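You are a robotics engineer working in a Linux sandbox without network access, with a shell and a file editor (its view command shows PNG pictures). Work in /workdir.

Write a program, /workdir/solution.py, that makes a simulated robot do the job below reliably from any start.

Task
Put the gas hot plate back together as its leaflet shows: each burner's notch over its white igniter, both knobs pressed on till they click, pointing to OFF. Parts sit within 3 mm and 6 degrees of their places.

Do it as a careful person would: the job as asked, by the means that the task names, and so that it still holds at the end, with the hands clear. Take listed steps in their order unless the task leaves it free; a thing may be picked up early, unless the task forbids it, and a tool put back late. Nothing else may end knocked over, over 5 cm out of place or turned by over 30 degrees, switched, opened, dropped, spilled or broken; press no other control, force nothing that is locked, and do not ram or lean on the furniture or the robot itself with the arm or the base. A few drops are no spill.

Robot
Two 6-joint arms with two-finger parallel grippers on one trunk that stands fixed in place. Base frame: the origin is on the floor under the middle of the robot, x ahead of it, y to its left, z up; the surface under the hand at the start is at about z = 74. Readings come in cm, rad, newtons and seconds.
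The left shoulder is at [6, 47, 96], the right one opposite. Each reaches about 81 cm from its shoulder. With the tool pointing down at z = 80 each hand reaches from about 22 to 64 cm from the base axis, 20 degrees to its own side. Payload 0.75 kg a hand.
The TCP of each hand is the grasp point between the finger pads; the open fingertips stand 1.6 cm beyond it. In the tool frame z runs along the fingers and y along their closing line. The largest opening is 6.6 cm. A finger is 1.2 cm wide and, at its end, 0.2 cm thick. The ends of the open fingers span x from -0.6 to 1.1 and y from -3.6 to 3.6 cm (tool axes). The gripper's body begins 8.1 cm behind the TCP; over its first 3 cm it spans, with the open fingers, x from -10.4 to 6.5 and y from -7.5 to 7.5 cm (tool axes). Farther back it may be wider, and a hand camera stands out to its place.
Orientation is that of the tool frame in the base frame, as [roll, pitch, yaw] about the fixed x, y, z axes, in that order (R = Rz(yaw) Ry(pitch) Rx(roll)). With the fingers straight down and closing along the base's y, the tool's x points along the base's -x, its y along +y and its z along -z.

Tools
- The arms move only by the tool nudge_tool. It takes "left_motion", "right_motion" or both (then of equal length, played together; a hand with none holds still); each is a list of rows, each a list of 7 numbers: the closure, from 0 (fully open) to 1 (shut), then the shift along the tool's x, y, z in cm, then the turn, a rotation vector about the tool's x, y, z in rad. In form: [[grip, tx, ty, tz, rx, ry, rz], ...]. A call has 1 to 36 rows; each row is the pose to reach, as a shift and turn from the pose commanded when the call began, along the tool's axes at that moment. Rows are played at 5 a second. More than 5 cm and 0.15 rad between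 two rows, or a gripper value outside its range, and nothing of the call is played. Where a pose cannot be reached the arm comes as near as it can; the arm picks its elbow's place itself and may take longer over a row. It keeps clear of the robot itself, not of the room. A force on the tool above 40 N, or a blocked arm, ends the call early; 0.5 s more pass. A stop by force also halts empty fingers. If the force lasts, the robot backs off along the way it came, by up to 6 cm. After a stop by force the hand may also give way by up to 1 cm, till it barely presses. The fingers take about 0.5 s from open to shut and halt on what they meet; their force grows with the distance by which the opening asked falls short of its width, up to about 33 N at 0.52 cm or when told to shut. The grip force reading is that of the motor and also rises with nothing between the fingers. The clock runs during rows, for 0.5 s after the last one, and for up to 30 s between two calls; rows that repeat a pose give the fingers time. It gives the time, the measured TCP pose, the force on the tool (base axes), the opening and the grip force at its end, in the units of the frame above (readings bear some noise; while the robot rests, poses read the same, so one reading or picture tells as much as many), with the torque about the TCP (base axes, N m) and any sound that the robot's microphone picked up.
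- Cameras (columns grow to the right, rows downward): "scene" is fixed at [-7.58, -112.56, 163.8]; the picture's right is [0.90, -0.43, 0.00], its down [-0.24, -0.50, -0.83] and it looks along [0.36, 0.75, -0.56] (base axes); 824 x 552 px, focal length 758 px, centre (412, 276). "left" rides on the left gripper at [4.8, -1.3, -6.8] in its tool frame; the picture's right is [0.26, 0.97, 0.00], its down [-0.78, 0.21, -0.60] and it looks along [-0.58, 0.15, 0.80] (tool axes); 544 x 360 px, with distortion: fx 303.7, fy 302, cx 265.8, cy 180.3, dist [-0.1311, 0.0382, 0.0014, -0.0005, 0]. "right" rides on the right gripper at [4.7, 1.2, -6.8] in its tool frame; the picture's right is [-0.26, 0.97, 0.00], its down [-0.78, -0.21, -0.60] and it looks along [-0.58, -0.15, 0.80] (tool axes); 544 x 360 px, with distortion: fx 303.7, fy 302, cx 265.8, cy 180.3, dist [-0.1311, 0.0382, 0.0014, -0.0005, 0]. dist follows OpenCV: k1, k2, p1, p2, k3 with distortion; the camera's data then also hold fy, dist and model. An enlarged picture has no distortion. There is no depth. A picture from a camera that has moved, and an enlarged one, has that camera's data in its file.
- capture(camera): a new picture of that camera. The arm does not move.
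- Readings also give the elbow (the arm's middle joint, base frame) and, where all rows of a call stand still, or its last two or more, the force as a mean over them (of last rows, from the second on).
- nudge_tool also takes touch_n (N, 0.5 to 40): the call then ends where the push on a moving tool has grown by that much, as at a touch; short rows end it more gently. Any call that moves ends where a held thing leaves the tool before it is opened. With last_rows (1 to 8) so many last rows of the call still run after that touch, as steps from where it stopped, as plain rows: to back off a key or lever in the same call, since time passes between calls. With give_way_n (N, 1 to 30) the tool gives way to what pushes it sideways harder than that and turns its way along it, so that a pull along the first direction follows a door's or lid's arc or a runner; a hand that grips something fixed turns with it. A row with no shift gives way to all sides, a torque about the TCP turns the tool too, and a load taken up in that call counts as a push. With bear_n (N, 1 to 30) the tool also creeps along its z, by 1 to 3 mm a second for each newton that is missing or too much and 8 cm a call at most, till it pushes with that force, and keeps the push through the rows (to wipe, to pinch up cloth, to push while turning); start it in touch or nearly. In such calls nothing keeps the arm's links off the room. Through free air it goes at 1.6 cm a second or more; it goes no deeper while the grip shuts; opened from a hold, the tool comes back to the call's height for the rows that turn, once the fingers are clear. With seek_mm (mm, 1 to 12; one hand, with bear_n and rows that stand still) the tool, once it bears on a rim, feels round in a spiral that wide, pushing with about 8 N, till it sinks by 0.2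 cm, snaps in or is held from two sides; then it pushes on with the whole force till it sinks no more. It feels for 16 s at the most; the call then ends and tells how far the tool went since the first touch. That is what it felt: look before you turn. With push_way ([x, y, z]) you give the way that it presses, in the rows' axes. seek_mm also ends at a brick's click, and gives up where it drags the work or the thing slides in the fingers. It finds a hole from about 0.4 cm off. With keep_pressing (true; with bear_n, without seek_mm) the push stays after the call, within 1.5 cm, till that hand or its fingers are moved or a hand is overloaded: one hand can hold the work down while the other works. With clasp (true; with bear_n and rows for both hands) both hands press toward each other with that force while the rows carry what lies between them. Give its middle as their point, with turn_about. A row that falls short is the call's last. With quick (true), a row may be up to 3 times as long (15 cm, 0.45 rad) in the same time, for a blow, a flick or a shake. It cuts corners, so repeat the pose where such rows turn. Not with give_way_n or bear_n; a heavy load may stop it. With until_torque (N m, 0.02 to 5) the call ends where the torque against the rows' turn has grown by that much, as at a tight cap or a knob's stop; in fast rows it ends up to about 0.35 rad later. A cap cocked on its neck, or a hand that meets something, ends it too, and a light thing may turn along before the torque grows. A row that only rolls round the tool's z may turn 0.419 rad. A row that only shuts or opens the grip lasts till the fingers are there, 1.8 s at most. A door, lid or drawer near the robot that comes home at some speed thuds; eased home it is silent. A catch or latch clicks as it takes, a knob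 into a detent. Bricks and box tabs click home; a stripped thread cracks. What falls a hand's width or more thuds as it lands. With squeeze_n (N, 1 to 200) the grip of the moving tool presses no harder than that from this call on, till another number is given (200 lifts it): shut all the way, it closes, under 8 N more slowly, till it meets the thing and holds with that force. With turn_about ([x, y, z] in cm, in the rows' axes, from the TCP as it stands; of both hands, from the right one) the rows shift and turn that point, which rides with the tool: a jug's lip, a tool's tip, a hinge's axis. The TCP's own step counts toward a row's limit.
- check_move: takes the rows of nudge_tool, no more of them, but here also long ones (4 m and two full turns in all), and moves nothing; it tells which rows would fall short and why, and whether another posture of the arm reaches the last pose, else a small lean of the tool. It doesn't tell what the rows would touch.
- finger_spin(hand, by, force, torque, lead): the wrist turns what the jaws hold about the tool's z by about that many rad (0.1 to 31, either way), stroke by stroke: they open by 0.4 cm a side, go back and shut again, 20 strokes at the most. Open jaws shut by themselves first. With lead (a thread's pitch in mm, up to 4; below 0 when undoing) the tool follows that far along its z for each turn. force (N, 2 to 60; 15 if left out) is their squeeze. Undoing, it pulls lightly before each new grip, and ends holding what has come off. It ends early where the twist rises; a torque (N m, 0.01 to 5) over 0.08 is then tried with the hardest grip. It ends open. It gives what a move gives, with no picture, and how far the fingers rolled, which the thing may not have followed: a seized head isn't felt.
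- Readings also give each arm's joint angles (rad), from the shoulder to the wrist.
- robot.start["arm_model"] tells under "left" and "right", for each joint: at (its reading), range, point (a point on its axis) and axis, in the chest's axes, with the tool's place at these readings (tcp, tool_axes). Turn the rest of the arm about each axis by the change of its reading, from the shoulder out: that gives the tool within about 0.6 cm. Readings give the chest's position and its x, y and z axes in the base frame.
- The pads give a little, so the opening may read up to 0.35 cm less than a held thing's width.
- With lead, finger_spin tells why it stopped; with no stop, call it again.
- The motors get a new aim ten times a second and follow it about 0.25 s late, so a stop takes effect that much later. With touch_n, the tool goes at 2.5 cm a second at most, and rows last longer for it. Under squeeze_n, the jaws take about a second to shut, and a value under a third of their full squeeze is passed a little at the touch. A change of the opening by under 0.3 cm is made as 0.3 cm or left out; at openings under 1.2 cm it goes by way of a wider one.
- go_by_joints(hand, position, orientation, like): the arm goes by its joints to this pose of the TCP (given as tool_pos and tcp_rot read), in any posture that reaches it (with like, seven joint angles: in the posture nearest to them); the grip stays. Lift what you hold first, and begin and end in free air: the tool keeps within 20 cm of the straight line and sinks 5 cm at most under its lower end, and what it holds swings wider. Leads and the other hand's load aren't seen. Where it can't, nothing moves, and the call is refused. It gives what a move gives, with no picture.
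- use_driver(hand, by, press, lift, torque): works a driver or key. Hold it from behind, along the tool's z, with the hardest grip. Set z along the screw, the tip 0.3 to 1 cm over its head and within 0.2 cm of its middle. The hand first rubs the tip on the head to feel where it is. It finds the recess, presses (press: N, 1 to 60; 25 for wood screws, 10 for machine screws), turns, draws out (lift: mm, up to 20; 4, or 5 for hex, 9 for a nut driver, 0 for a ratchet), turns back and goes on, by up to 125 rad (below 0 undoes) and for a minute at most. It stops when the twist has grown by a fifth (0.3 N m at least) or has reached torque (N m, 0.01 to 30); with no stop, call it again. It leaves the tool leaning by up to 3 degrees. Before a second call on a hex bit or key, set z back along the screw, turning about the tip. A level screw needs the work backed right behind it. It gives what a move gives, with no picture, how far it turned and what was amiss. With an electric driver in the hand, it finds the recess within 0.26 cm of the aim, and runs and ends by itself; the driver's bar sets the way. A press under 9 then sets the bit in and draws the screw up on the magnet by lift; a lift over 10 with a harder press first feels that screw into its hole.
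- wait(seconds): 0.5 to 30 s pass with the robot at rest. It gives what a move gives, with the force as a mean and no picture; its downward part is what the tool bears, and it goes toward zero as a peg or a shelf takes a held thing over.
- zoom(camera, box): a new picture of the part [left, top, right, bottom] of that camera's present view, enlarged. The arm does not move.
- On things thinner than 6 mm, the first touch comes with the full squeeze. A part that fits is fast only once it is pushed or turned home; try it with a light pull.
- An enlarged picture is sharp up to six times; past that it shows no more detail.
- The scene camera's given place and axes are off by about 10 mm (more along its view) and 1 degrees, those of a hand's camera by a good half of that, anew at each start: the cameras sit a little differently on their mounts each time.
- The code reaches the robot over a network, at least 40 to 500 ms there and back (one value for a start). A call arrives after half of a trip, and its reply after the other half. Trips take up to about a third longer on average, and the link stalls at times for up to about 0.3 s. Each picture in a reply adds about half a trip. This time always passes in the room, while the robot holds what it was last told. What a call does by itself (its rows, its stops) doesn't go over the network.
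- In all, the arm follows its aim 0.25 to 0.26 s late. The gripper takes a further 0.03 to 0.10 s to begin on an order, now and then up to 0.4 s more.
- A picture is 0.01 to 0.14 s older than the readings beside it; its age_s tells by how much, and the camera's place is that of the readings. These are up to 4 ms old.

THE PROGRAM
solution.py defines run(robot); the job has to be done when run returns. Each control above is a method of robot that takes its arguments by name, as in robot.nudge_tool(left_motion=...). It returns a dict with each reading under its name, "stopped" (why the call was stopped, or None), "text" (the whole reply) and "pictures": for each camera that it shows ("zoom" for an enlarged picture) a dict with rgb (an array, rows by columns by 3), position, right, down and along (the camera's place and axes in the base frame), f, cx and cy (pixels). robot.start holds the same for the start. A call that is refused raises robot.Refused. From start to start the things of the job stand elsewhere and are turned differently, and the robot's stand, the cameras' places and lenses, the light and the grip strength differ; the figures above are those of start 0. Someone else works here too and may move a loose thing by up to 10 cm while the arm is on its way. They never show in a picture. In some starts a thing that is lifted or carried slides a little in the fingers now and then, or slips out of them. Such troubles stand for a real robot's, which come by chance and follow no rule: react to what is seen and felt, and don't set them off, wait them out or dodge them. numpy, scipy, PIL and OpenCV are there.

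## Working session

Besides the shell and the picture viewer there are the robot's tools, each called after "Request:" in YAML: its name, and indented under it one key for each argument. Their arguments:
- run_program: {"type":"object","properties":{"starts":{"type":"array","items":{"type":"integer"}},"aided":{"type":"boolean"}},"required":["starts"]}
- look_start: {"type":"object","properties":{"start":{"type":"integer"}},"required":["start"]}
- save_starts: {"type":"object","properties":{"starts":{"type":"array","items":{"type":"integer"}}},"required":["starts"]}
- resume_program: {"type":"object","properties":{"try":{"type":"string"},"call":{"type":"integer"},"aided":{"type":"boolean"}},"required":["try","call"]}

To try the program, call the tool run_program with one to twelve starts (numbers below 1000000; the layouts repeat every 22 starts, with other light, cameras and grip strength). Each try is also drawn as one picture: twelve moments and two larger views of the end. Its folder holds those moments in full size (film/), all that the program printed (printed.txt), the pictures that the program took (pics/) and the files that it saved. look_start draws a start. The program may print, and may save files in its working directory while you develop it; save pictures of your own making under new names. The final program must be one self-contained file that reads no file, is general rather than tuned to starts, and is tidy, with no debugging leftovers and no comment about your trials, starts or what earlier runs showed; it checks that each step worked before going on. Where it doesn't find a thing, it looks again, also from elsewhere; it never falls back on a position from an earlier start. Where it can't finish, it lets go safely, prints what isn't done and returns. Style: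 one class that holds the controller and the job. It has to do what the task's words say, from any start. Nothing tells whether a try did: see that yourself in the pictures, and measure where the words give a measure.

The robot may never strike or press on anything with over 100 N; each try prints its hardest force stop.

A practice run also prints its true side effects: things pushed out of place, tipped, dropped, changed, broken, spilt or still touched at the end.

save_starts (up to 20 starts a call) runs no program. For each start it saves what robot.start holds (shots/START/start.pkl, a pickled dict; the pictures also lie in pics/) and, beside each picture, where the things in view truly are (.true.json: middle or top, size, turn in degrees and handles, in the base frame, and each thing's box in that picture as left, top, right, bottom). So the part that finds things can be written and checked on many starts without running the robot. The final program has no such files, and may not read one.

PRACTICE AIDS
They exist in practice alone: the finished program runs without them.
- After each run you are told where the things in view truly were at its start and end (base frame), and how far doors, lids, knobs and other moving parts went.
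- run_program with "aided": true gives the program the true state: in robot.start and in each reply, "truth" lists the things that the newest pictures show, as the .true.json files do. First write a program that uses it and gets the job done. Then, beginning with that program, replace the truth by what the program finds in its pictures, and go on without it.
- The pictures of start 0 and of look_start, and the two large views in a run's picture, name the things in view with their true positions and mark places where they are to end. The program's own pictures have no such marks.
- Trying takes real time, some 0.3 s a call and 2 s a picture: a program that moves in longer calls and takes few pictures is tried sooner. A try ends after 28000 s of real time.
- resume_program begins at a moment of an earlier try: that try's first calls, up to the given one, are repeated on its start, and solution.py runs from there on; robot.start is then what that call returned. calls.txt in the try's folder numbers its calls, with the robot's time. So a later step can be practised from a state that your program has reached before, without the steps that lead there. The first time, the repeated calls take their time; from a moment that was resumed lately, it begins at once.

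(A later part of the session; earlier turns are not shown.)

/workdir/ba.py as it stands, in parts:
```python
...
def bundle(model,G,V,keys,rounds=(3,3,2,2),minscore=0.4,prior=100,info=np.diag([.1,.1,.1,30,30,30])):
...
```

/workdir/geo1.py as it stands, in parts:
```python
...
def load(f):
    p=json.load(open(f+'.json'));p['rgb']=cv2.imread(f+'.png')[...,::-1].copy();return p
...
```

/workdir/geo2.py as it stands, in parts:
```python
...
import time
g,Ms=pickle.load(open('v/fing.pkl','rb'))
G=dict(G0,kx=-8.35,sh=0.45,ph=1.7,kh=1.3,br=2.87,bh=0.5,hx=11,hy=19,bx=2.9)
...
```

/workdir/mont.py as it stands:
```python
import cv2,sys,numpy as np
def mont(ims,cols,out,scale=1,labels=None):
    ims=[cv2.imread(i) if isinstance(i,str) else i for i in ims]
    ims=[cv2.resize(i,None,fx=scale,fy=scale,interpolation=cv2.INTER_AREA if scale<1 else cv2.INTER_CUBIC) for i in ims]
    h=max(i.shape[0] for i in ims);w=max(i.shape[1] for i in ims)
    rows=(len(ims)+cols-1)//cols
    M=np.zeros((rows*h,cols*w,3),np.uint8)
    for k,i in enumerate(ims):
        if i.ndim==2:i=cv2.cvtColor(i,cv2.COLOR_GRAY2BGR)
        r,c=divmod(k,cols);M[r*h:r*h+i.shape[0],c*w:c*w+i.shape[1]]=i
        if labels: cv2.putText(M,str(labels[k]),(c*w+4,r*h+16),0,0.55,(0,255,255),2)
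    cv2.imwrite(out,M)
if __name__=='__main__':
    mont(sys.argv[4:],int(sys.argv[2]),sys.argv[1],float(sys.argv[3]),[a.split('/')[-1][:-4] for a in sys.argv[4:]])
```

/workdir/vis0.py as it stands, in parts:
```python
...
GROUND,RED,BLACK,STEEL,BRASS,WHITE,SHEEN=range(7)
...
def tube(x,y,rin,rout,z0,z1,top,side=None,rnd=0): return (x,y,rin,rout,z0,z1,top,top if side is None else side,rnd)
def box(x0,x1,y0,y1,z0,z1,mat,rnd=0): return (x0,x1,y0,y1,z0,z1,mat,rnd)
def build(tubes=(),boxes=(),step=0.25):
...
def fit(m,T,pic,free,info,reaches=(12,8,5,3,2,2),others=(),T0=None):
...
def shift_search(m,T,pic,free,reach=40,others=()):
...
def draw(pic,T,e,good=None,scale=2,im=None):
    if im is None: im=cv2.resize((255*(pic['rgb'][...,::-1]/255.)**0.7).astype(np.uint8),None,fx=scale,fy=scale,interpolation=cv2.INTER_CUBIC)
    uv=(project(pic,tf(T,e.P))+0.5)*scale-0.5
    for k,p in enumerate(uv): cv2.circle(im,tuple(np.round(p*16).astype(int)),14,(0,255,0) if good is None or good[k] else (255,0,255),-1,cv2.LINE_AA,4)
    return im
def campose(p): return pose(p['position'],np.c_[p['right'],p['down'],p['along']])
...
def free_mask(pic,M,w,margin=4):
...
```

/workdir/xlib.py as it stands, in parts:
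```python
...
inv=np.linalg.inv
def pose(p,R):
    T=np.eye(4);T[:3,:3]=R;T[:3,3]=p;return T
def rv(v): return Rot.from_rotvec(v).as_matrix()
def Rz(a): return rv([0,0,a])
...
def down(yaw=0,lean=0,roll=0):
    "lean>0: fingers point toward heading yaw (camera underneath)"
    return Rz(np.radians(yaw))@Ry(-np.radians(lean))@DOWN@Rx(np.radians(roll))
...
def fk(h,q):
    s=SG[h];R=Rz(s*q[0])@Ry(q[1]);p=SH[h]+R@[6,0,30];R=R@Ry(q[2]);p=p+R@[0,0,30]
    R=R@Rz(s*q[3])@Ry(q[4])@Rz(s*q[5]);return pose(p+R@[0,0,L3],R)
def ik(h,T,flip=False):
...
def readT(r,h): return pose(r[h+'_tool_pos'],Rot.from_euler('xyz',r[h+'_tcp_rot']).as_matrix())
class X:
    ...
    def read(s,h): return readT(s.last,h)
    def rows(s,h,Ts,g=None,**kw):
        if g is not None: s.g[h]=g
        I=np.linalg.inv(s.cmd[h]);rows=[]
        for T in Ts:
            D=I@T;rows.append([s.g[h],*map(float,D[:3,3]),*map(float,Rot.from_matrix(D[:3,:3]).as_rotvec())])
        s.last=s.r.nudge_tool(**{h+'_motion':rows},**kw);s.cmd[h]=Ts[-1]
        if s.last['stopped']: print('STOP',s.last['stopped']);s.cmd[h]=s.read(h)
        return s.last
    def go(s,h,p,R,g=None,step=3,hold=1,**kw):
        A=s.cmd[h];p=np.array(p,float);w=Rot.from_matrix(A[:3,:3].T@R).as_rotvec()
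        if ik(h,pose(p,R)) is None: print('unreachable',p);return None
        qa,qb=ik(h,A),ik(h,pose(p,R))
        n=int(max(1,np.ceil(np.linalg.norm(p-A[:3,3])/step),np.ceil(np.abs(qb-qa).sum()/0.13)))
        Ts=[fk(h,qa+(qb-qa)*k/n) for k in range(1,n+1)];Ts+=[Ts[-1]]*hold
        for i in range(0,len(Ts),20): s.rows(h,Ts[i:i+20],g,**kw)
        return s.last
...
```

View /workdir/v/p_lb.png

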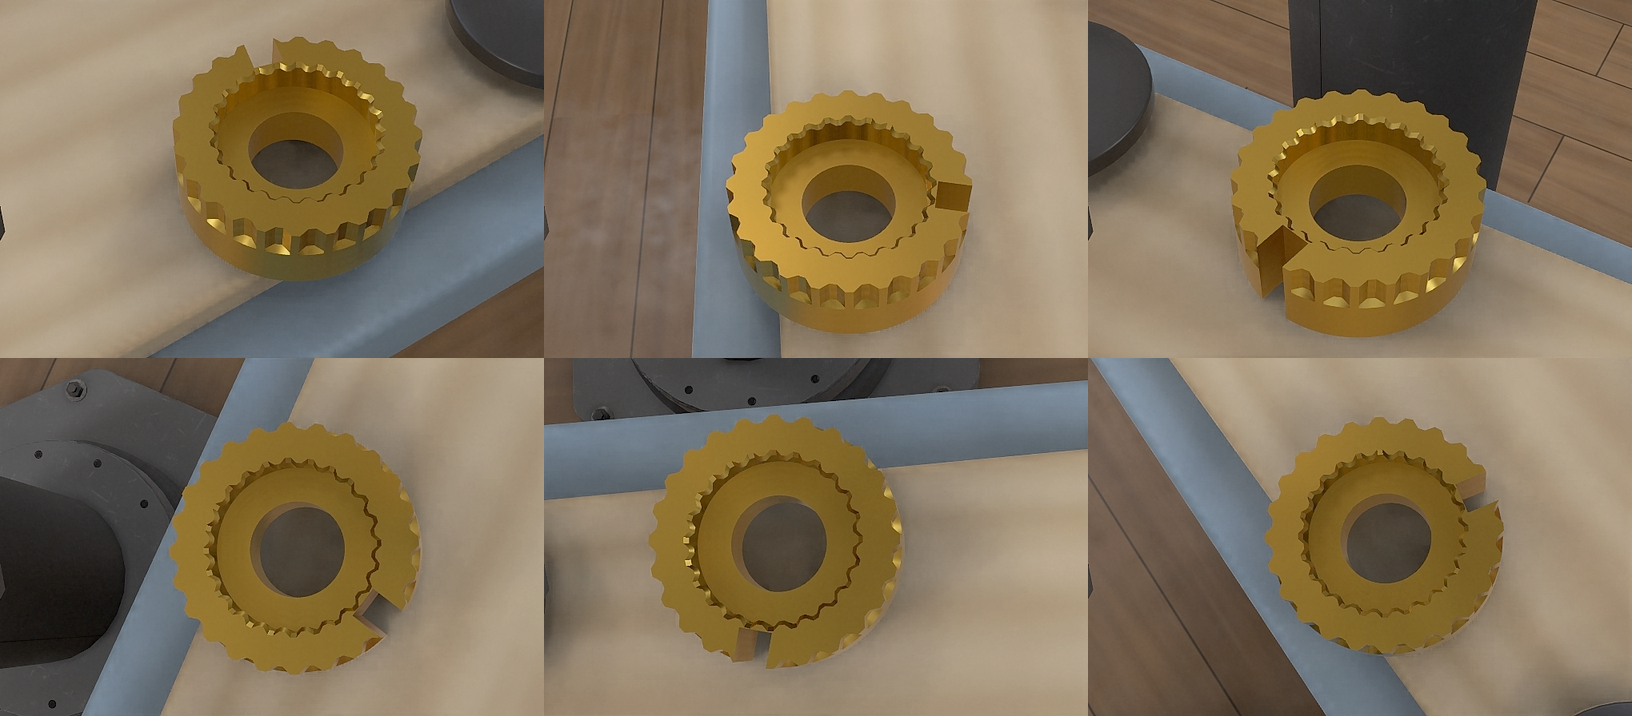

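View /workdir/v/p_kn.png

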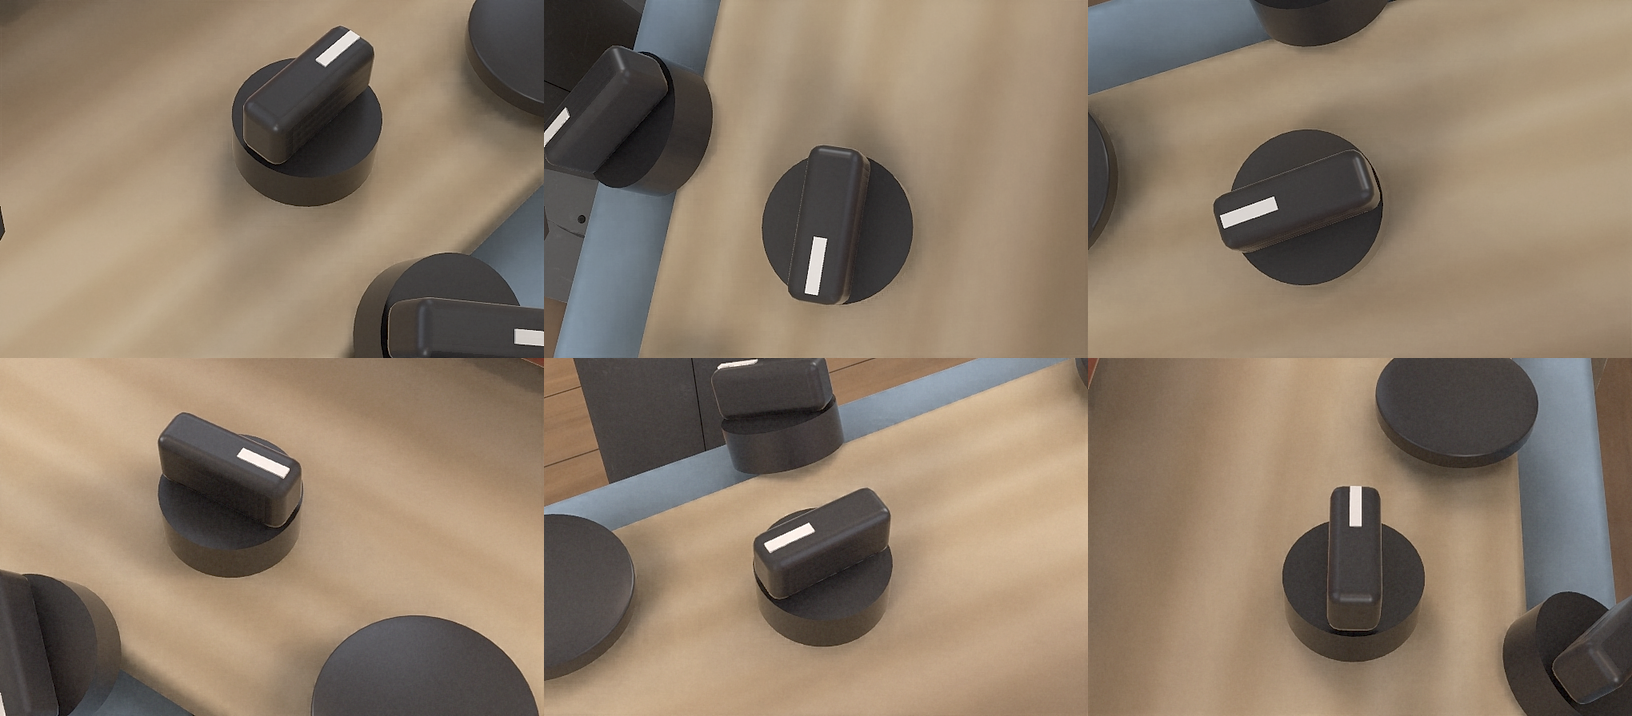

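View /workdir/v/p_gr.png

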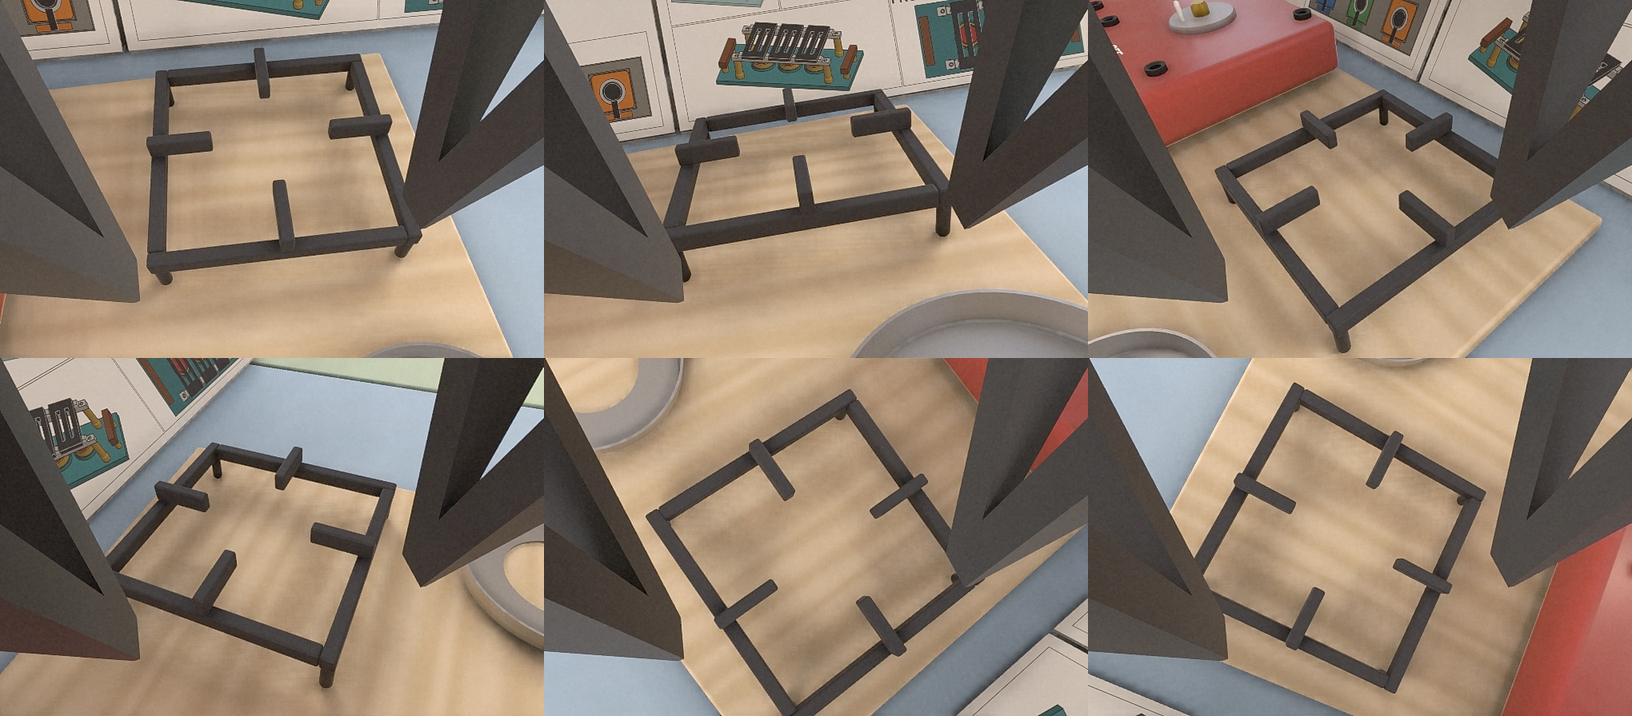

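View /workdir/v/p_pan.png

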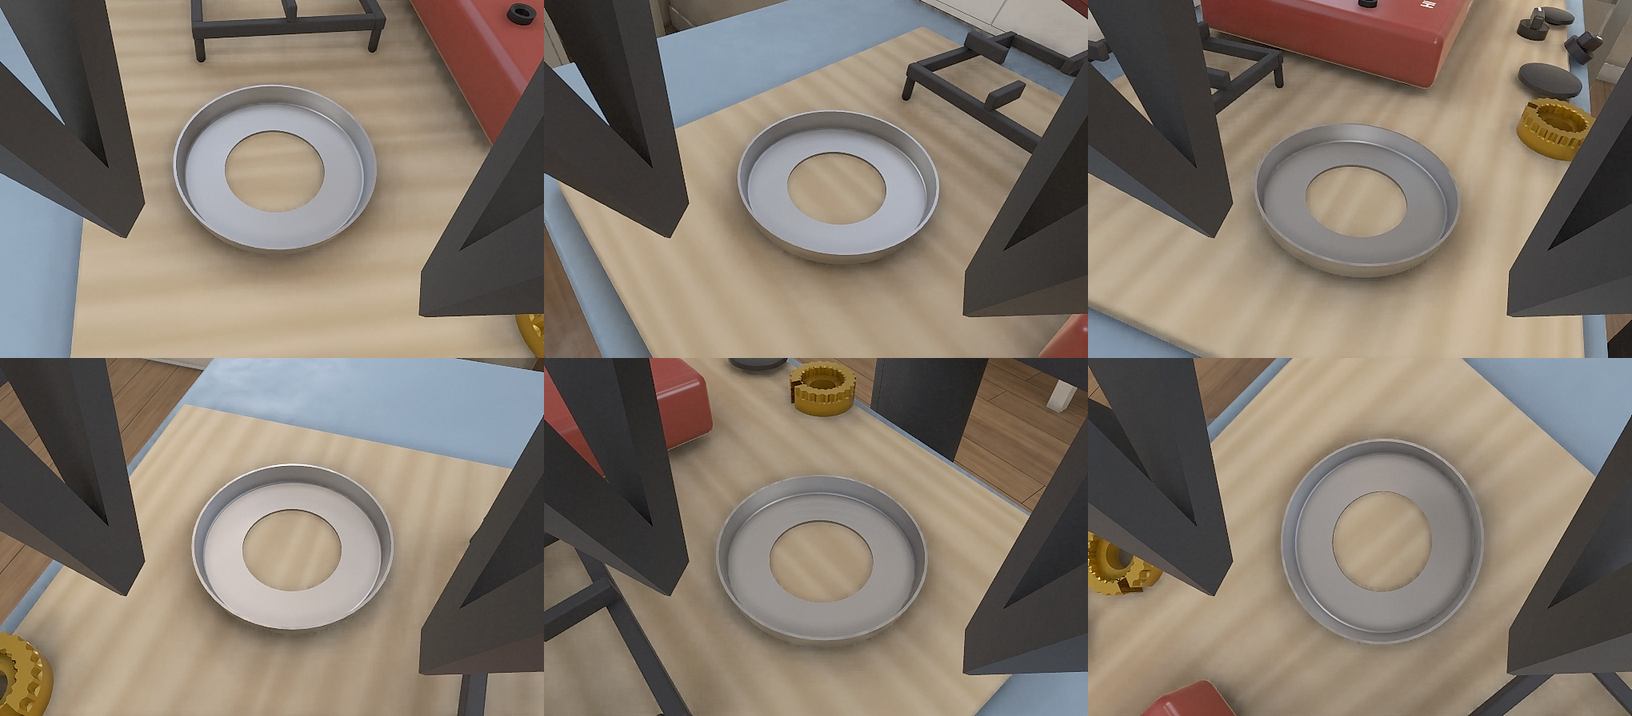

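```bash
cd /workdir; cat > parts.py <<'E'
from models import *
def burner(g):
    g=NS(**g)
    return build([tube(0,0,g.rb,g.r,0,g.hf,BRASS),tube(0,0,g.rr,g.rt,g.hf,g.h,BRASS)],step=0.15)
def cap(g):
    g=NS(**g)
    return build([tube(0,0,0,g.r,g.z0,g.z1,BLACK,rnd=g.rnd),tube(0,0,0,g.rs,0,0.5,BLACK)],step=0.15)
def knob(g):
    g=NS(**g)
    return build([tube(0,0,0,g.r,0,g.hb,BLACK)],[box(-g.l,g.l,-g.w,g.w,g.z0,g.h,BLACK,g.rnd),box(g.m0,g.m1,-g.mw,g.mw,g.h-0.01,g.h+g.mh,WHITE)],step=0.12)
def grate(g):
    g=NS(**g);tb=[];bx=[]
    for s in(1,-1):
        tb+=[tube(s*6.6,t*6.6,0,g.rf,0,g.z0,BLACK,rnd=g.fr) for t in(1,-1)]
        a,b=sorted((s*g.a,s*g.b));c,d=sorted((s*g.p0,s*g.p1))
        bx+=[box(a,b,-g.l,g.l,g.z0,g.z1,BLACK,g.rnd),box(-g.l,g.l,a,b,g.z0,g.z1,BLACK,g.rnd),box(c,d,-g.pw,g.pw,g.pz0,g.pz1,BLACK,g.rnd),box(-g.pw,g.pw,c,d,g.pz0,g.pz1,BLACK,g.rnd)]
    return build(tb,bx,step=0.4)
def pan(g):
    g=NS(**g)
    return build([tube(0,0,g.ri,g.r,g.h-0.04,g.h,STEEL,SHEEN),tube(0,0,5.68,5.75,0.2,1.4,SHEEN),tube(0,0,g.rh,5.6,0.0,g.t,STEEL)],step=0.2)
PG={'large burner':(burner,dict(r=2.75,rt=2.68,rb=1.12,rr=1.85,hf=1.2,h=2.0),['rt','rb','hf','h']),
'small burner':(burner,dict(r=2.15,rt=2.08,rb=0.82,rr=1.3,hf=1.2,h=2.0),['rt','rb','hf','h']),
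'large burner cap':(cap,dict(r=2.9,z0=0.5,z1=1.0,rnd=0.08,rs=1.7),['z1']),
'small burner cap':(cap,dict(r=2.3,z0=0.5,z1=1.0,rnd=0.08,rs=1.1),['z1']),
'burner knob':(knob,dict(r=1.7,hb=1.3,l=1.6,w=0.6,z0=1.3,h=2.7,rnd=0.25,m0=0.25,m1=1.45,mw=0.14,mh=0.01),['hb','l','w','h','rnd','m0','m1','mw']),
'burner grate':(grate,dict(rf=0.35,fr=0.15,z0=2.4,z1=3.2,a=6.2,b=7.0,l=7.0,p0=3.0,p1=7.0,pw=0.25,pz0=3.1,pz1=4.2,rnd=0.1),['rf','z0','z1','a','b','l','p0','p1','pw','pz0','pz1','rnd']),
'drip pan':(pan,dict(ri=5.85,r=6.0,h=1.5,rh=3.08,t=0.1),['h','rh'])}
E
cat > geo6.py <<'E'
from parts import *
from ba import bundle
from mont import mont
import sys
st,L=pickle.load(open('runs/009_start0/log.pkl','rb'))
g,Ms=pickle.load(open('v/fing.pkl','rb'));M={'left':Ms[0],'right':Ms[1]}
out={};ims=[]
for name,(mod,G,keys) in PG.items():
    if len(sys.argv)>1 and not any(a in name for a in sys.argv[1:]): continue
    V=[];m=mod(G)
    for l in L:
        n,k,kind,t=l['tag']
        if n!=name or kind!='z' or t['tilt']>6: continue
        h=l['hand'];pic=l['pic'];l0=L[L.index(l)-1] if 0 else None
        full=[a for a in L if a['read']['time']==l['read']['time'] and a['tag'][2]=='f'][0]['pic']
        Z=inv(campose(full))@campose(pic)
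        C=readT(l['read'],h)@M[h]@Z
        W=pose([*t['centre'][:2],75.2],Rz(np.radians(t['yaw']+(90 if 'knob' in n else 0))))
        free=free_mask(pic,M[h]@Z,6.59);T=inv(C)@W;best=None
        T=shift_search(m,T,pic,free,reach=110)
        f=fit(m,T,pic,free,np.diag([.1,.1,.3,100,100,100]),reaches=(16,12,8,5,3,3))
        if f: V.append(NS(l=l,f=f,free=free))
    print(name,[round(v.f.score,2) for v in V])
    G=bundle(mod,G,V,keys,rounds=(6,4,3,3,2,2),minscore=0.25,prior=30)
    out[name]=(G,V)
    for v in V[1:4:2]: ims.append(draw(v.l['pic'],v.f.T,v.f.e,v.f.good,1)[::-1,::-1])
pickle.dump(out,open('v/parts.pkl','wb'));mont(ims,4,'v/a.png',0.85)
E
time python geo6.py | grep -v "^[0-9]* med score.*xxx" | awk '!/^[0-9]+ med/ {if(p)print p; p=""; print; next} {p=$0}'
cat > e2.py <<'E'
def run(robot):
    np.set_printoptions(precision=1,suppress=True,linewidth=170,formatter={'float':lambda x:'%5.1f'%x})
    x=X(robot);h='left'
    x.go('right',[30,-45,108],down())
    def err(G):
        T=x.read(h);return np.r_[(T-G)[:3,3],Rot.from_matrix(T[:3,:3]@G[:3,:3].T).as_rotvec()]
    def show(e): return '%s %s'%(10*e[:3],np.degrees(e[3:]))
    def line(a,b,n): return [fk(h,a+(b-a)*k/n) for k in range(1,n+1)]
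    for p,R in (([38,10,90],down(-20,0)),([52,4,92],down(-35,25)),([58,4,92],down(120,-33))):
        G=pose(p,R);x.go(h,np.array(p)+[0,0,3],R);q0=ik(h,G);print('pose',p,q0*10)
        dq=ik(h,pose(np.array(p)-[0,0,1.5],R))-q0;print('dq',np.degrees(dq))
        for mode in (0,1,3,2):
            C=G.copy()
            for it in range(5):
                q=ik(h,C)
                if mode==2 and it>0: x.rows(h,[C])
                else:
                    sg=np.where(np.abs(dq)>1e-3,np.sign(dq),1)
                    pre=q-sg*np.radians([1.0,4,2.2,1.6,1.8,1.6])
                    n=(3,8,3,20)[mode]
                    x.rows(h,line(ik(h,x.cmd[h]),pre,3)+[fk(h,pre)]+line(pre,q,n))
                e=err(G);print(mode,it,show(e),np.degrees(ik(h,x.read(h))-q)*10)
                if it<4: C=pose(C[:3,3]-e[:3],rv(-e[3:])@C[:3,:3])
            for k in range(1,4):
                x.rows(h,[pose(C[:3,3]-[0,0,.5*k-.25*j],C[:3,:3]) for j in(1,0)]);print('   down',show(err(pose(np.array(p)-[0,0,.5*k],R))))
E
cat xlib.py e2.py > solution.py
```

```text
large burner [np.float64(0.66), np.float64(0.69), np.float64(0.62), np.float64(0.58), np.float64(0.5), np.float64(0.57), np.float64(0.62), np.float64(0.5)]
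8 med score 0.61 {'rt': 2.701, 'rb': 1.125, 'hf': 1.183, 'h': 1.905}
sd {'rt': 0.006, 'rb': 0.004, 'hf': 0.018, 'h': 0.015}
small burner [np.float64(0.59), np.float64(0.65), np.float64(0.6), np.float64(0.61), np.float64(0.62), np.float64(0.53), np.float64(0.49), np.float64(0.44)]
8 med score 0.60 {'rt': 2.106, 'rb': 0.831, 'hf': 1.189, 'h': 1.928}
sd {'rt': 0.005, 'rb': 0.005, 'hf': 0.028, 'h': 0.017}
large burner cap [np.float64(0.96), np.float64(0.99), np.float64(0.84), np.float64(1.0), np.float64(1.0), np.float64(1.0), np.float64(0.78), np.float64(0.96)]
8 med score 0.98 {'z1': 1.08}
sd {'z1': 0.037}
small burner cap [np.float64(0.97), np.float64(0.99), np.float64(0.99), np.float64(0.89), np.float64(1.0), np.float64(0.96), np.float64(0.97), np.float64(0.87)]
8 med score 0.98 {'z1': 0.952}
sd {'z1': 0.049}
burner knob [np.float64(0.86), np.float64(0.7), np.float64(0.81), np.float64(0.78), np.float64(0.79), np.float64(0.89), np.float64(0.89), np.float64(0.74), np.float64(0.51), np.float64(0.61), np.float64(0.66)]
11 med score 0.89 {'hb': 1.205, 'l': 1.651, 'w': 0.597, 'h': 2.711, 'rnd': 0.33, 'm0': 0.29, 'm1': 1.468, 'mw': 0.141}
sd {'hb': 0.019, 'l': 0.011, 'w': 0.006, 'h': 0.022, 'rnd': 0.183, 'm0': 0.011, 'm1': 0.014, 'mw': 0.002}
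burner grate [np.float64(0.55), np.float64(0.56), np.float64(0.45), np.float64(0.76), np.float64(0.67), np.float64(0.53), np.float64(0.59), np.float64(0.6), np.float64(0.67), np.float64(0.71), np.float64(0.75), np.float64(0.76)]
12 med score 0.91 {'rf': 0.347, 'z0': 1.938, 'z1': 2.938, 'a': 6.204, 'b': 6.996, 'l': 6.997, 'p0': 3.131, 'p1': 6.999, 'pw': 0.344, 'pz0': 2.932, 'pz1': 4.13, 'rnd': 0.157}
sd {'rf': 0.004, 'z0': 0.017, 'z1': 0.016, 'a': 0.005, 'b': 0.005, 'l': 0.009, 'p0': 0.017, 'p1': 0.01, 'pw': 0.004, 'pz0': 0.019, 'pz1': 0.018, 'rnd': 0.018}
drip pan [np.float64(0.58), np.float64(0.68), np.float64(0.51), np.float64(0.66), np.float64(0.6), np.float64(0.67), np.float64(0.69), np.float64(0.68), np.float64(0.61), np.float64(0.64), np.float64(0.53), np.float64(0.52), np.float64(0.5), np.float64(0.59), np.float64(0.62), np.float64(0.65), np.float64(0.59), np.float64(0.58), np.float64(0.52), np.float64(0.55)]
20 med score 0.72 {'h': 1.373, 'rh': 3.118}
sd {'h': 0.006, 'rh': 0.002}
real	0m6.332s
user	0m6.303s
sys	0m0.200s
```

Request:
run_program:
  starts: [5]

```text
start 5: the program ran to its end; ended at 227 s after 102 calls; force stops 0; side effects: none; picture: runs/010_start5/film.png
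truly, at the start (base frame, cm): gas hot plate middle [52.6, 1.1, 79.1], turned -89.0 degrees; drip pan middle [32.3, 36.9, 75.9], turned 123.0 degrees; large burner middle [34.5, 18.9, 76.2], turned -14.0 degrees; large burner cap middle [34.2, 10.9, 75.8], turned -89.0 degrees; burner grate middle [55.3, 34.8, 77.3], turned -116.0 degrees; drip pan middle [32.8, -33.9, 75.9], turned -121.0 degrees; small burner middle [31.5, -18.1, 76.2], turned 59.0 degrees; small burner cap middle [31.3, -10.3, 75.8], turned -16.0 degrees; burner grate middle [55.9, -39.2, 76.7], turned 15.0 degrees; burner knob middle [33.2, 3.8, 76.5], turned 7.0 degrees; burner knob middle [34.3, -3.5, 76.5], turned -19.0 degrees; hot plate board middle [46.3, 1.1, 74.6], turned -89.0 degrees
truly, at the end (base frame, cm): gas hot plate middle [52.6, 1.1, 79.1], turned -89.0 degrees; drip pan middle [32.3, 36.9, 75.9], turned 123.0 degrees; large burner middle [34.5, 18.9, 76.2], turned -14.0 degrees; large burner cap middle [34.2, 10.9, 75.8], turned -89.0 degrees; burner grate middle [55.3, 34.8, 77.3], turned -116.0 degrees; drip pan middle [32.8, -33.9, 75.9], turned -121.0 degrees; small burner middle [31.5, -18.1, 76.2], turned 59.0 degrees; small burner cap middle [31.3, -10.3, 75.8], turned -16.0 degrees; burner grate middle [55.9, -39.2, 76.7], turned 15.0 degrees; burner knob middle [33.2, 3.8, 76.5], turned 7.0 degrees; burner knob middle [34.3, -3.5, 76.5], turned -19.0 degrees; soap dispenser leaflet middle [76.9, -2.0, 87.3], turned -90.0 degrees; hot plate board middle [46.3, 1.1, 74.6], turned -89.0 degrees; hot plate leaflet middle [76.9, 40.5, 87.3], turned -90.0 degrees
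-0.3] [  1.0   0.5  -4.9   0.7   3.6  -2.8]
   down [  0.3  -0.7   0.9] [ -0.1   0.1  -0.4]
   down [ -0.5   0.3   0.7] [ -0.0   0.1  -0.4]
   down [  0.2  -0.2   2.2] [ -0.2  -0.1  -0.4]
pose [58, 4, 92] [  6.2   9.1   6.9   2.6  10.2  26.4]
dq [  0.0   0.3   2.3   0.4  -2.5  -0.8]
0 0 [  3.8   0.9   6.0] [ -0.4  -0.1   0.4] [ -3.0   5.0 -19.6   0.3  10.7   4.1]
0 1 [ -1.8  -0.5   1.3] [  0.1  -0.2  -0.3] [ -1.4  -0.9 -10.8  -0.6   7.2   0.9]
0 2 [  0.8   1.0   0.0] [ -0.0   0.1   0.1] [ -2.7  -0.6 -11.3  -0.1   7.7   1.2]
0 3 [ -2.2   0.2  -0.7] [ -0.0   0.2   0.2] [ -1.6  -7.2   2.4   0.6   1.2   2.6]
0 4 [  0.3  -1.0   1.2] [ -0.1  -0.4  -0.2] [ -0.9  -7.8   2.5   0.4  -1.6   0.7]
   down [  0.3  -0.9   0.0] [ -0.0  -0.3  -0.0]
   down [  0.1  -0.7  -1.2] [  0.0  -0.2  -0.1]
   down [  0.1  -0.8  -1.1] [ -0.0  -0.2   0.0]
1 0 [  1.1   0.7   5.9] [ -0.5  -0.1   0.2] [ -2.0  -3.8  -2.1   3.5   1.9   0.4]
1 1 [  0.3   0.2  -0.3] [  0.3  -0.1   0.1] [ -1.2  -2.6  -4.7  -1.1   3.7   2.8]
1 2 [  0.3   0.0   1.2] [ -0.4  -0.1  -0.1] [ -2.5  -4.8  -1.2   4.1   0.3  -1.2]
1 3 [ -1.6  -0.4  -4.0] [  0.4   0.4  -0.3] [ -1.6  -0.8  -3.3   4.0   4.8  -2.6]
1 4 [  1.9   0.9   2.5] [ -0.2  -0.5   0.3] [ -2.6  -3.6  -1.4   2.4   0.3  -1.9]
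   down [  1.5   0.4   3.1] [ -0.3  -0.5   0.4]
   down [  1.5   0.3   3.1] [ -0.3  -0.5   0.4]
   down [  1.5   0.4   3.1] [ -0.3  -0.5   0.4]
3 0 [  0.7   0.6   4.3] [ -0.3  -0.3   0.1] [ -1.0  -4.5   1.9   1.1  -1.4  -0.2]
3 1 [ -0.2   0.0  -0.7] [  0.1   0.1   0.0] [ -0.9  -3.7   1.3   1.0  -0.3   0.4]
3 2 [  1.0   1.1  -0.3] [  0.0  -0.1   0.1] [ -2.1  -3.6   1.6   0.7  -1.0  -0.4]
3 3 [ -0.2  -0.1  -2.0] [  0.2   0.3  -0.2] [ -2.3   1.4  -5.2   1.3   5.2  -1.3]
3 4 [ -0.3  -0.8   4.8] [ -0.5  -0.6   0.2] [ -1.1  -7.4   4.9   1.1  -4.2   0.0]
   down [ -0.3  -1.0   6.4] [ -0.5  -0.6   0.4]
   down [  0.1  -0.7   5.9] [ -0.4  -0.7   0.4]
   down [  0.4  -0.8   5.2] [ -0.3  -0.6   0.4]
2 0 [  1.5   2.4   7.6] [ -0.2  -0.4   0.2] [ -2.3  -7.5   1.2  -0.8   1.5   0.0]
2 1 [ -0.4   0.3  -2.2] [ -0.1   0.1  -0.2] [ -3.1  -8.1   6.7   3.1  -1.7  -4.7]
2 2 [ -0.9   0.0  -3.6] [  0.0   0.3  -0.3] [ -3.6  -6.6  10.1   7.0  -3.0  -9.1]
2 3 [ -0.7  -0.7  -3.6] [  0.1   0.4   0.2] [ -2.7  -2.4   7.7   6.5  -1.3  -5.0]
2 4 [ -0.2  -0.2  -3.7] [  0.3   0.2   0.2] [ -1.7   1.7   5.5   3.4  -0.1  -1.4]
   down [  0.8  -0.9   2.8] [  0.2  -0.1   0.2]
   down [  1.4  -0.8   2.8] [  0.2  -0.3   0.3]
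   down [  1.3  -1.0   4.6] [  0.1  -0.4   0.2]
```

View /workdir/v/a.png

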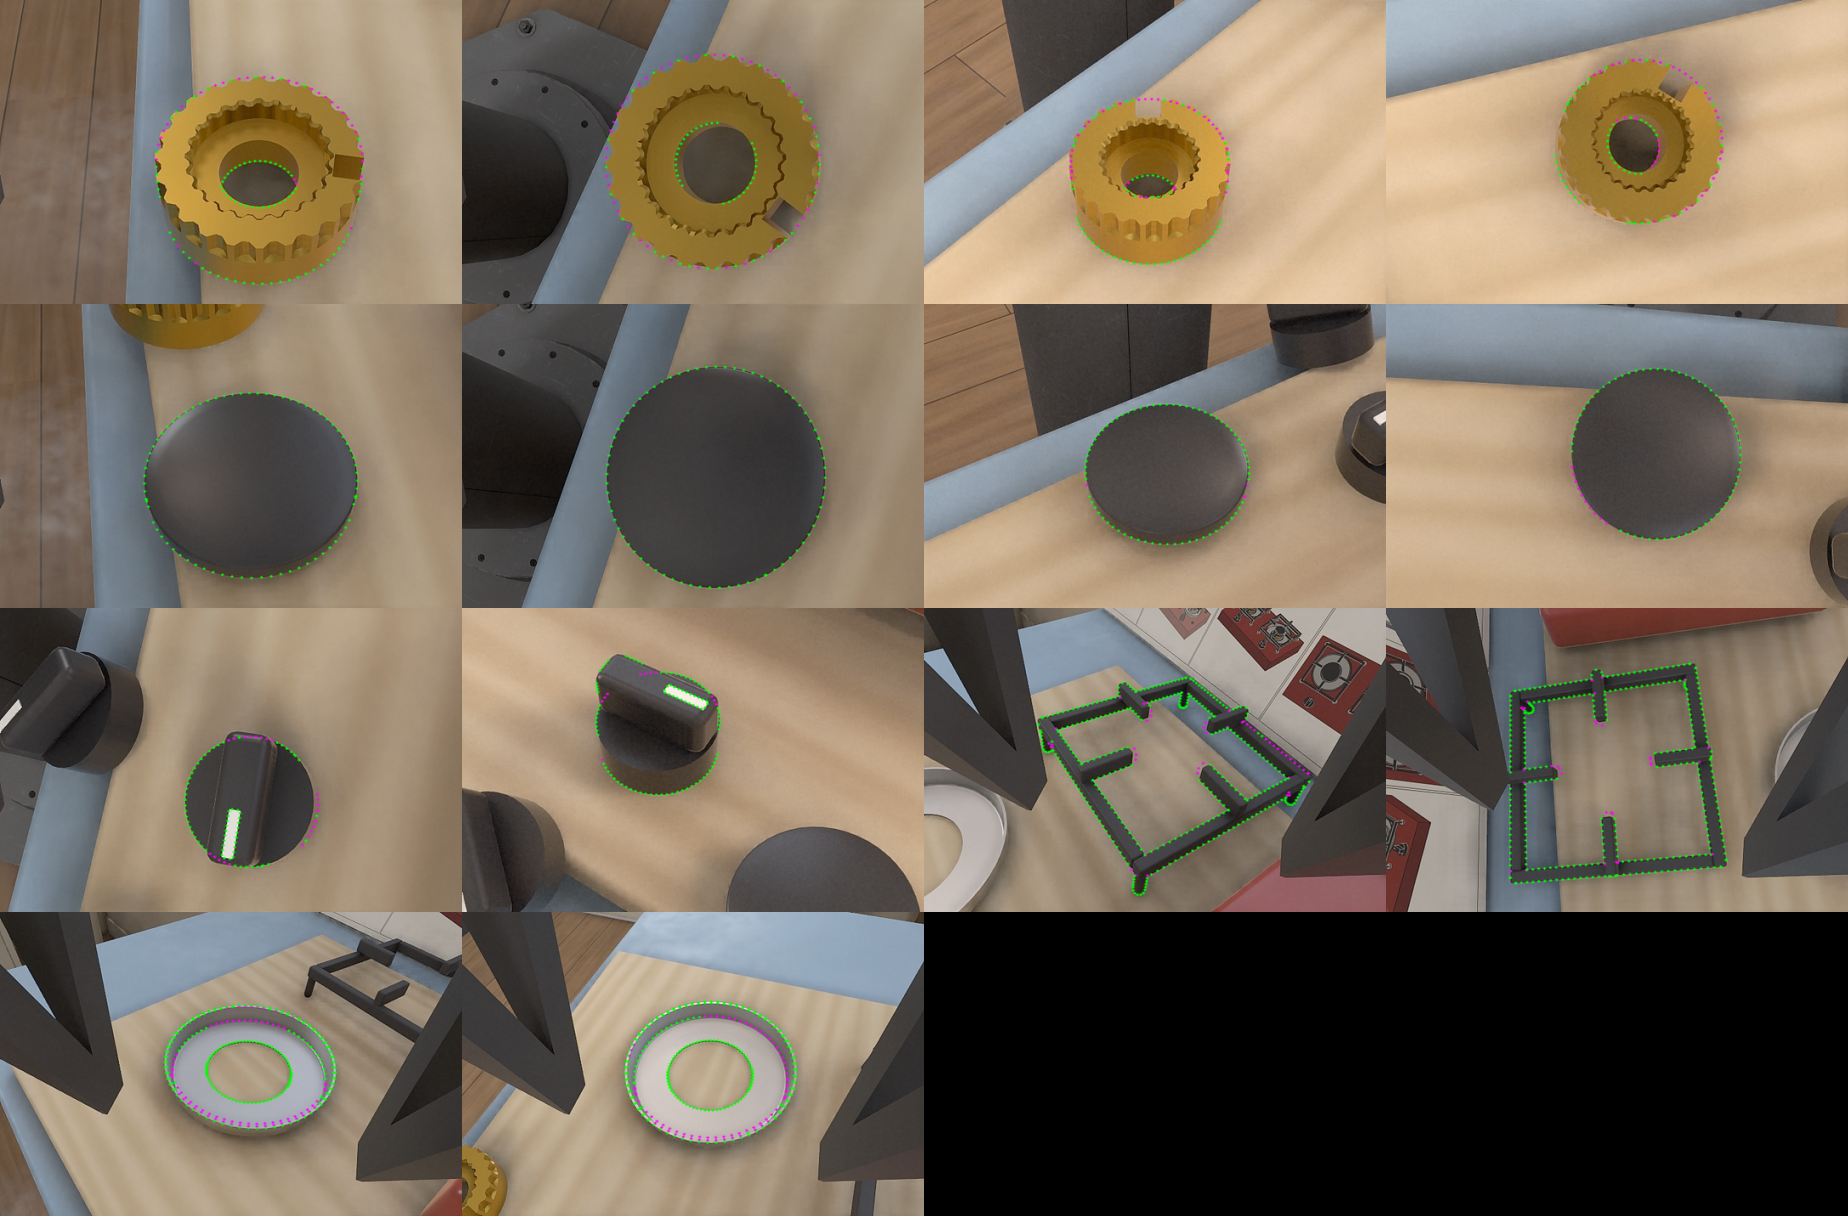

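```bash
cd /workdir; cat > geo7.py <<'E'
from parts import *
from ba import bundle
out=pickle.load(open('v/parts.pkl','rb'))
for name,keys,ch in(('burner grate',['p0','pz1','pz0','z0','z1','b'],dict(p0=3.3)),('drip pan',['h','rh'],{})):
    G,V=out[name]
    for k in set(v.l['tag'][1] for v in V):
        print(name,k);bundle(PG[name][0],dict(G,**ch),[v for v in V if v.l['tag'][1]==k],keys,rounds=(9,6,4,3,2),prior=5)
E
python geo7.py | awk '!/^[0-9]+ med/ {if(p)print p; p=""; print; next} {p=$0}'; head -62 runs/010_start5/printed.txt | cut -c1-100
```

```text
burner grate 8
8 med score 0.95 {'p0': 3.405, 'pz1': 4.126, 'pz0': 2.925, 'z0': 1.935, 'z1': 2.929, 'b': 6.996}
sd {'p0': 0.008, 'pz1': 0.019, 'pz0': 0.02, 'z0': 0.017, 'z1': 0.017, 'b': 0.004}
burner grate 4
4 med score 0.92 {'p0': 3.402, 'pz1': 4.142, 'pz0': 2.932, 'z0': 1.939, 'z1': 2.95, 'b': 6.997}
sd {'p0': 0.011, 'pz1': 0.021, 'pz0': 0.021, 'z0': 0.018, 'z1': 0.018, 'b': 0.006}
drip pan 1
10 med score 0.75 {'h': 1.369, 'rh': 3.113}
sd {'h': 0.008, 'rh': 0.002}
drip pan 5
10 med score 0.68 {'h': 1.389, 'rh': 3.127}
sd {'h': 0.009, 'rh': 0.003}
pose [38, 10, 90] [  8.6   5.3  13.5  -0.0  12.7   5.1]
dq [  0.0   1.0   1.4   0.0  -2.3   0.0]
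0 0 [  2.9   0.0   7.2] [ -0.3  -0.6  -0.1] [ -1.5  -5.0  -5.9  -2.6   4.4  -1.7]
0 1 [ -0.1  -0.4   0.9] [ -0.1  -0.1  -0.1] [ -1.0  -6.1  -5.9  -3.1   4.4  -1.8]
0 2 [ -0.6   0.0   0.1] [ -0.2   0.2   0.0] [ -1.4  -6.9  -4.6  -0.6   4.0  -2.7]
0 3 [  0.8  -1.2  -1.3] [  0.1  -0.0   0.0] [ -0.9  -3.0  -8.7  -1.4   4.6  -1.7]
0 4 [ -0.3   1.6  -0.5] [ -0.2  -0.0  -0.1] [ -2.4  -6.8  -1.2  -0.1  -1.1  -4.4]
   down [ -0.7   1.1   0.4] [ -0.2  -0.0  -0.0]
   down [ -0.6   0.6  -0.3] [ -0.2   0.1  -0.0]
   down [ -1.0   0.6   0.0] [ -0.2  -0.0  -0.0]
1 0 [  2.4  -0.4   6.1] [ -0.8  -0.7  -0.1] [ -1.8  -7.1  -0.1  -0.1  -3.3  -2.6]
1 1 [  0.0   0.6   1.3] [  0.1   0.1   0.0] [ -2.1  -8.0  -1.3  -0.5   0.3  -2.6]
1 2 [  0.2  -0.6  -1.0] [  0.1  -0.0   0.0] [ -1.5  -5.9  -2.7  -1.3   0.1  -1.5]
1 3 [  0.0   0.3  -0.1] [  0.0   0.3   0.0] [ -2.6  -4.9  -4.3   1.0   2.7  -3.0]
1 4 [  0.0  -0.5   0.3] [ -0.0  -0.2   0.1] [ -1.8  -5.3  -4.2  -0.1   1.7  -1.1]
   down [ -0.5  -0.6   0.4] [  0.0  -0.2   0.1]
   down [  0.1  -1.1   0.7] [  0.0  -0.1   0.1]
   down [ -0.3  -0.9   0.2] [  0.0  -0.1   0.1]
3 0 [  2.3  -0.6   6.0] [ -0.4  -0.6  -0.1] [ -0.9  -4.5  -4.2  -1.6   1.7  -1.4]
3 1 [ -0.2   0.6   1.1] [ -0.1   0.0  -0.2] [ -1.6  -6.8  -2.6  -0.8   2.0  -4.2]
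3 2 [ -0.4  -1.1  -0.2] [ -0.1  -0.2   0.1] [ -0.0  -7.1  -1.7  -1.7  -0.8  -1.6]
3 3 [  0.3   0.0   0.1] [ -0.0   0.1   0.0] [ -0.8  -6.4  -3.1  -0.2   0.5  -2.5]
3 4 [  0.4   0.3   0.4] [  0.0  -0.2   0.2] [ -0.6  -7.6  -1.8  -2.3  -1.2   0.2]
   down [  0.3   0.4  -1.6] [  0.2   0.0   0.2]
   down [ -0.2  -0.1   0.1] [  0.1   0.1   0.3]
   down [ -0.5   0.2   0.1] [  0.1   0.1   0.3]
2 0 [  1.9   0.1   6.6] [ -0.5  -0.7  -0.1] [ -0.8  -7.5  -0.4  -2.5  -0.6  -1.0]
2 1 [ -0.5  -0.1  -0.6] [ -0.1   0.0   0.0] [ -0.6  -8.1   1.8  -1.7  -2.7  -0.7]
2 2 [ -0.9   0.2  -2.5] [  0.0   0.3   0.0] [ -0.8  -6.6   4.2   0.6  -4.5  -1.4]
2 3 [ -1.4   0.7  -2.5] [  0.2   0.5   0.0] [ -1.1  -4.7   6.0   3.0  -3.6  -2.1]
2 4 [ -0.4   0.3  -0.6] [  0.2   0.2  -0.1] [ -1.2  -3.2   4.8   3.7  -0.8  -3.3]
   down [  0.7  -1.2   2.6] [ -0.0   0.0  -0.1]
   down [  2.4  -2.9   5.1] [ -0.4  -0.3  -0.1]
   down [  1.9  -2.3   5.9] [ -0.3  -0.3  -0.1]
pose [52, 4, 92] [  7.7   7.5   9.5  -0.8  10.2   1.9]
dq [  0.0   0.6   1.8  -0.1  -2.4   0.2]
0 0 [  1.4  -0.2   8.5] [ -0.6  -0.4   0.1] [ -1.4  -5.4  -4.6   2.5   2.8  -1.5]
0 1 [ -0.6  -0.8  -0.2] [  0.2   0.1   0.1] [ -0.1  -3.6  -8.1   1.2   6.6   0.3]
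0 2 [  0.3   1.8  -1.3] [ -0.0  -0.1  -0.2] [ -1.8  -6.8   0.6   2.3   0.0  -3.4]
0 3 [  1.0   0.3  -1.1] [  0.1   0.2  -0.1] [ -3.1  -3.6  -3.7   4.0   2.7  -6.5]
0 4 [ -1.1  -1.0   0.4] [  0.0  -0.1  -0.1] [ -1.3  -4.7  -2.2   2.4   1.6  -4.9]
   down [ -0.7  -1.8   1.2] [  0.1  -0.2  -0.0]
   down [ -0.7  -1.9   0.3] [  0.2  -0.1  -0.1]
   down [ -0.9  -1.7   1.1] [  0.0  -0.1  -0.1]
1 0 [  2.2   1.5   8.6] [ -0.5  -0.2   0.1] [ -3.3  -5.7  -4.7   3.8   4.8  -4.0]
1 1 [ -0.5  -1.7  -1.9] [  0.2   0.1  -0.3] [ -2.0  -1.7  -9.0   4.1   6.9  -6.0]
1 2 [ -0.4   1.2   1.0] [ -0.3  -0.2   0.0] [ -2.6  -7.7   1.1   4.2  -0.5  -5.7]
1 3 [  0.8  -0.9  -0.5] [ -0.1  -0.0   0.1] [ -2.5  -5.1  -2.5   4.1  -0.5  -3.9]
1 4 [ -0.1  -0.2  -0.1] [  0.0   0.2   0.1] [ -2.4  -3.3  -6.1   4.7   3.2  -2.6]
   down [ -0.9  -0.1  -1.0] [  0.0   0.2   0.1]
   down [ -0.6  -0.2  -0.3] [  0.0   0.2   0.1]
   down [ -1.0  -0.1   0.8] [  0.0   0.2   0.1]
3 0 [  1.4   0.7   7.3] [ -0.8  -0.3   0.2] [ -2.3  -7.3   1.4   3.4  -2.0  -0.5]
3 1 [ -0.2   0.0   0.3] [  0.2  -0.1  -0.2] [ -1.7  -7.2   0.4   1.6  -0.1  -1.5]
3 2 [  0.1  -0.5  -0.8] [  0.1   0.1  -0.1] [ -1.5  -4.7  -2.9   2.0   2.1  -2.6]
3 3 [ -0.2  -0.5  -0.2] [  0.0  -0.1  -0.1] [ -0.8  -4.3  -3.2   1.0   1.7  -2.3]
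3 4 [  0.0   1.1  -1.0] [ -0.2   0.4   0.1] [ -2.6  -4.9  -0.7   5.1   1.1  -3.2]
   down [  0.3   1.1   0.5] [ -0.3   0.2   0.1]
   down [  0.3   1.1   0.8] [ -0.3   0.2   0.1]
   down [  0.7   0.7   1.2] [ -0.3   0.2   0.1]
2 0 [  0.5  -0.5   8.1] [ -0.5  -0.4   0.1] [ -0.1  -5.8  -3.2   0.6   2.7   0.7]
2 1 [ -0.1  -0.1  -0.5] [  0.0   0.1   0.2] [  0.2  -5.2  -3.5  -0.0   3.4   3.0]
```

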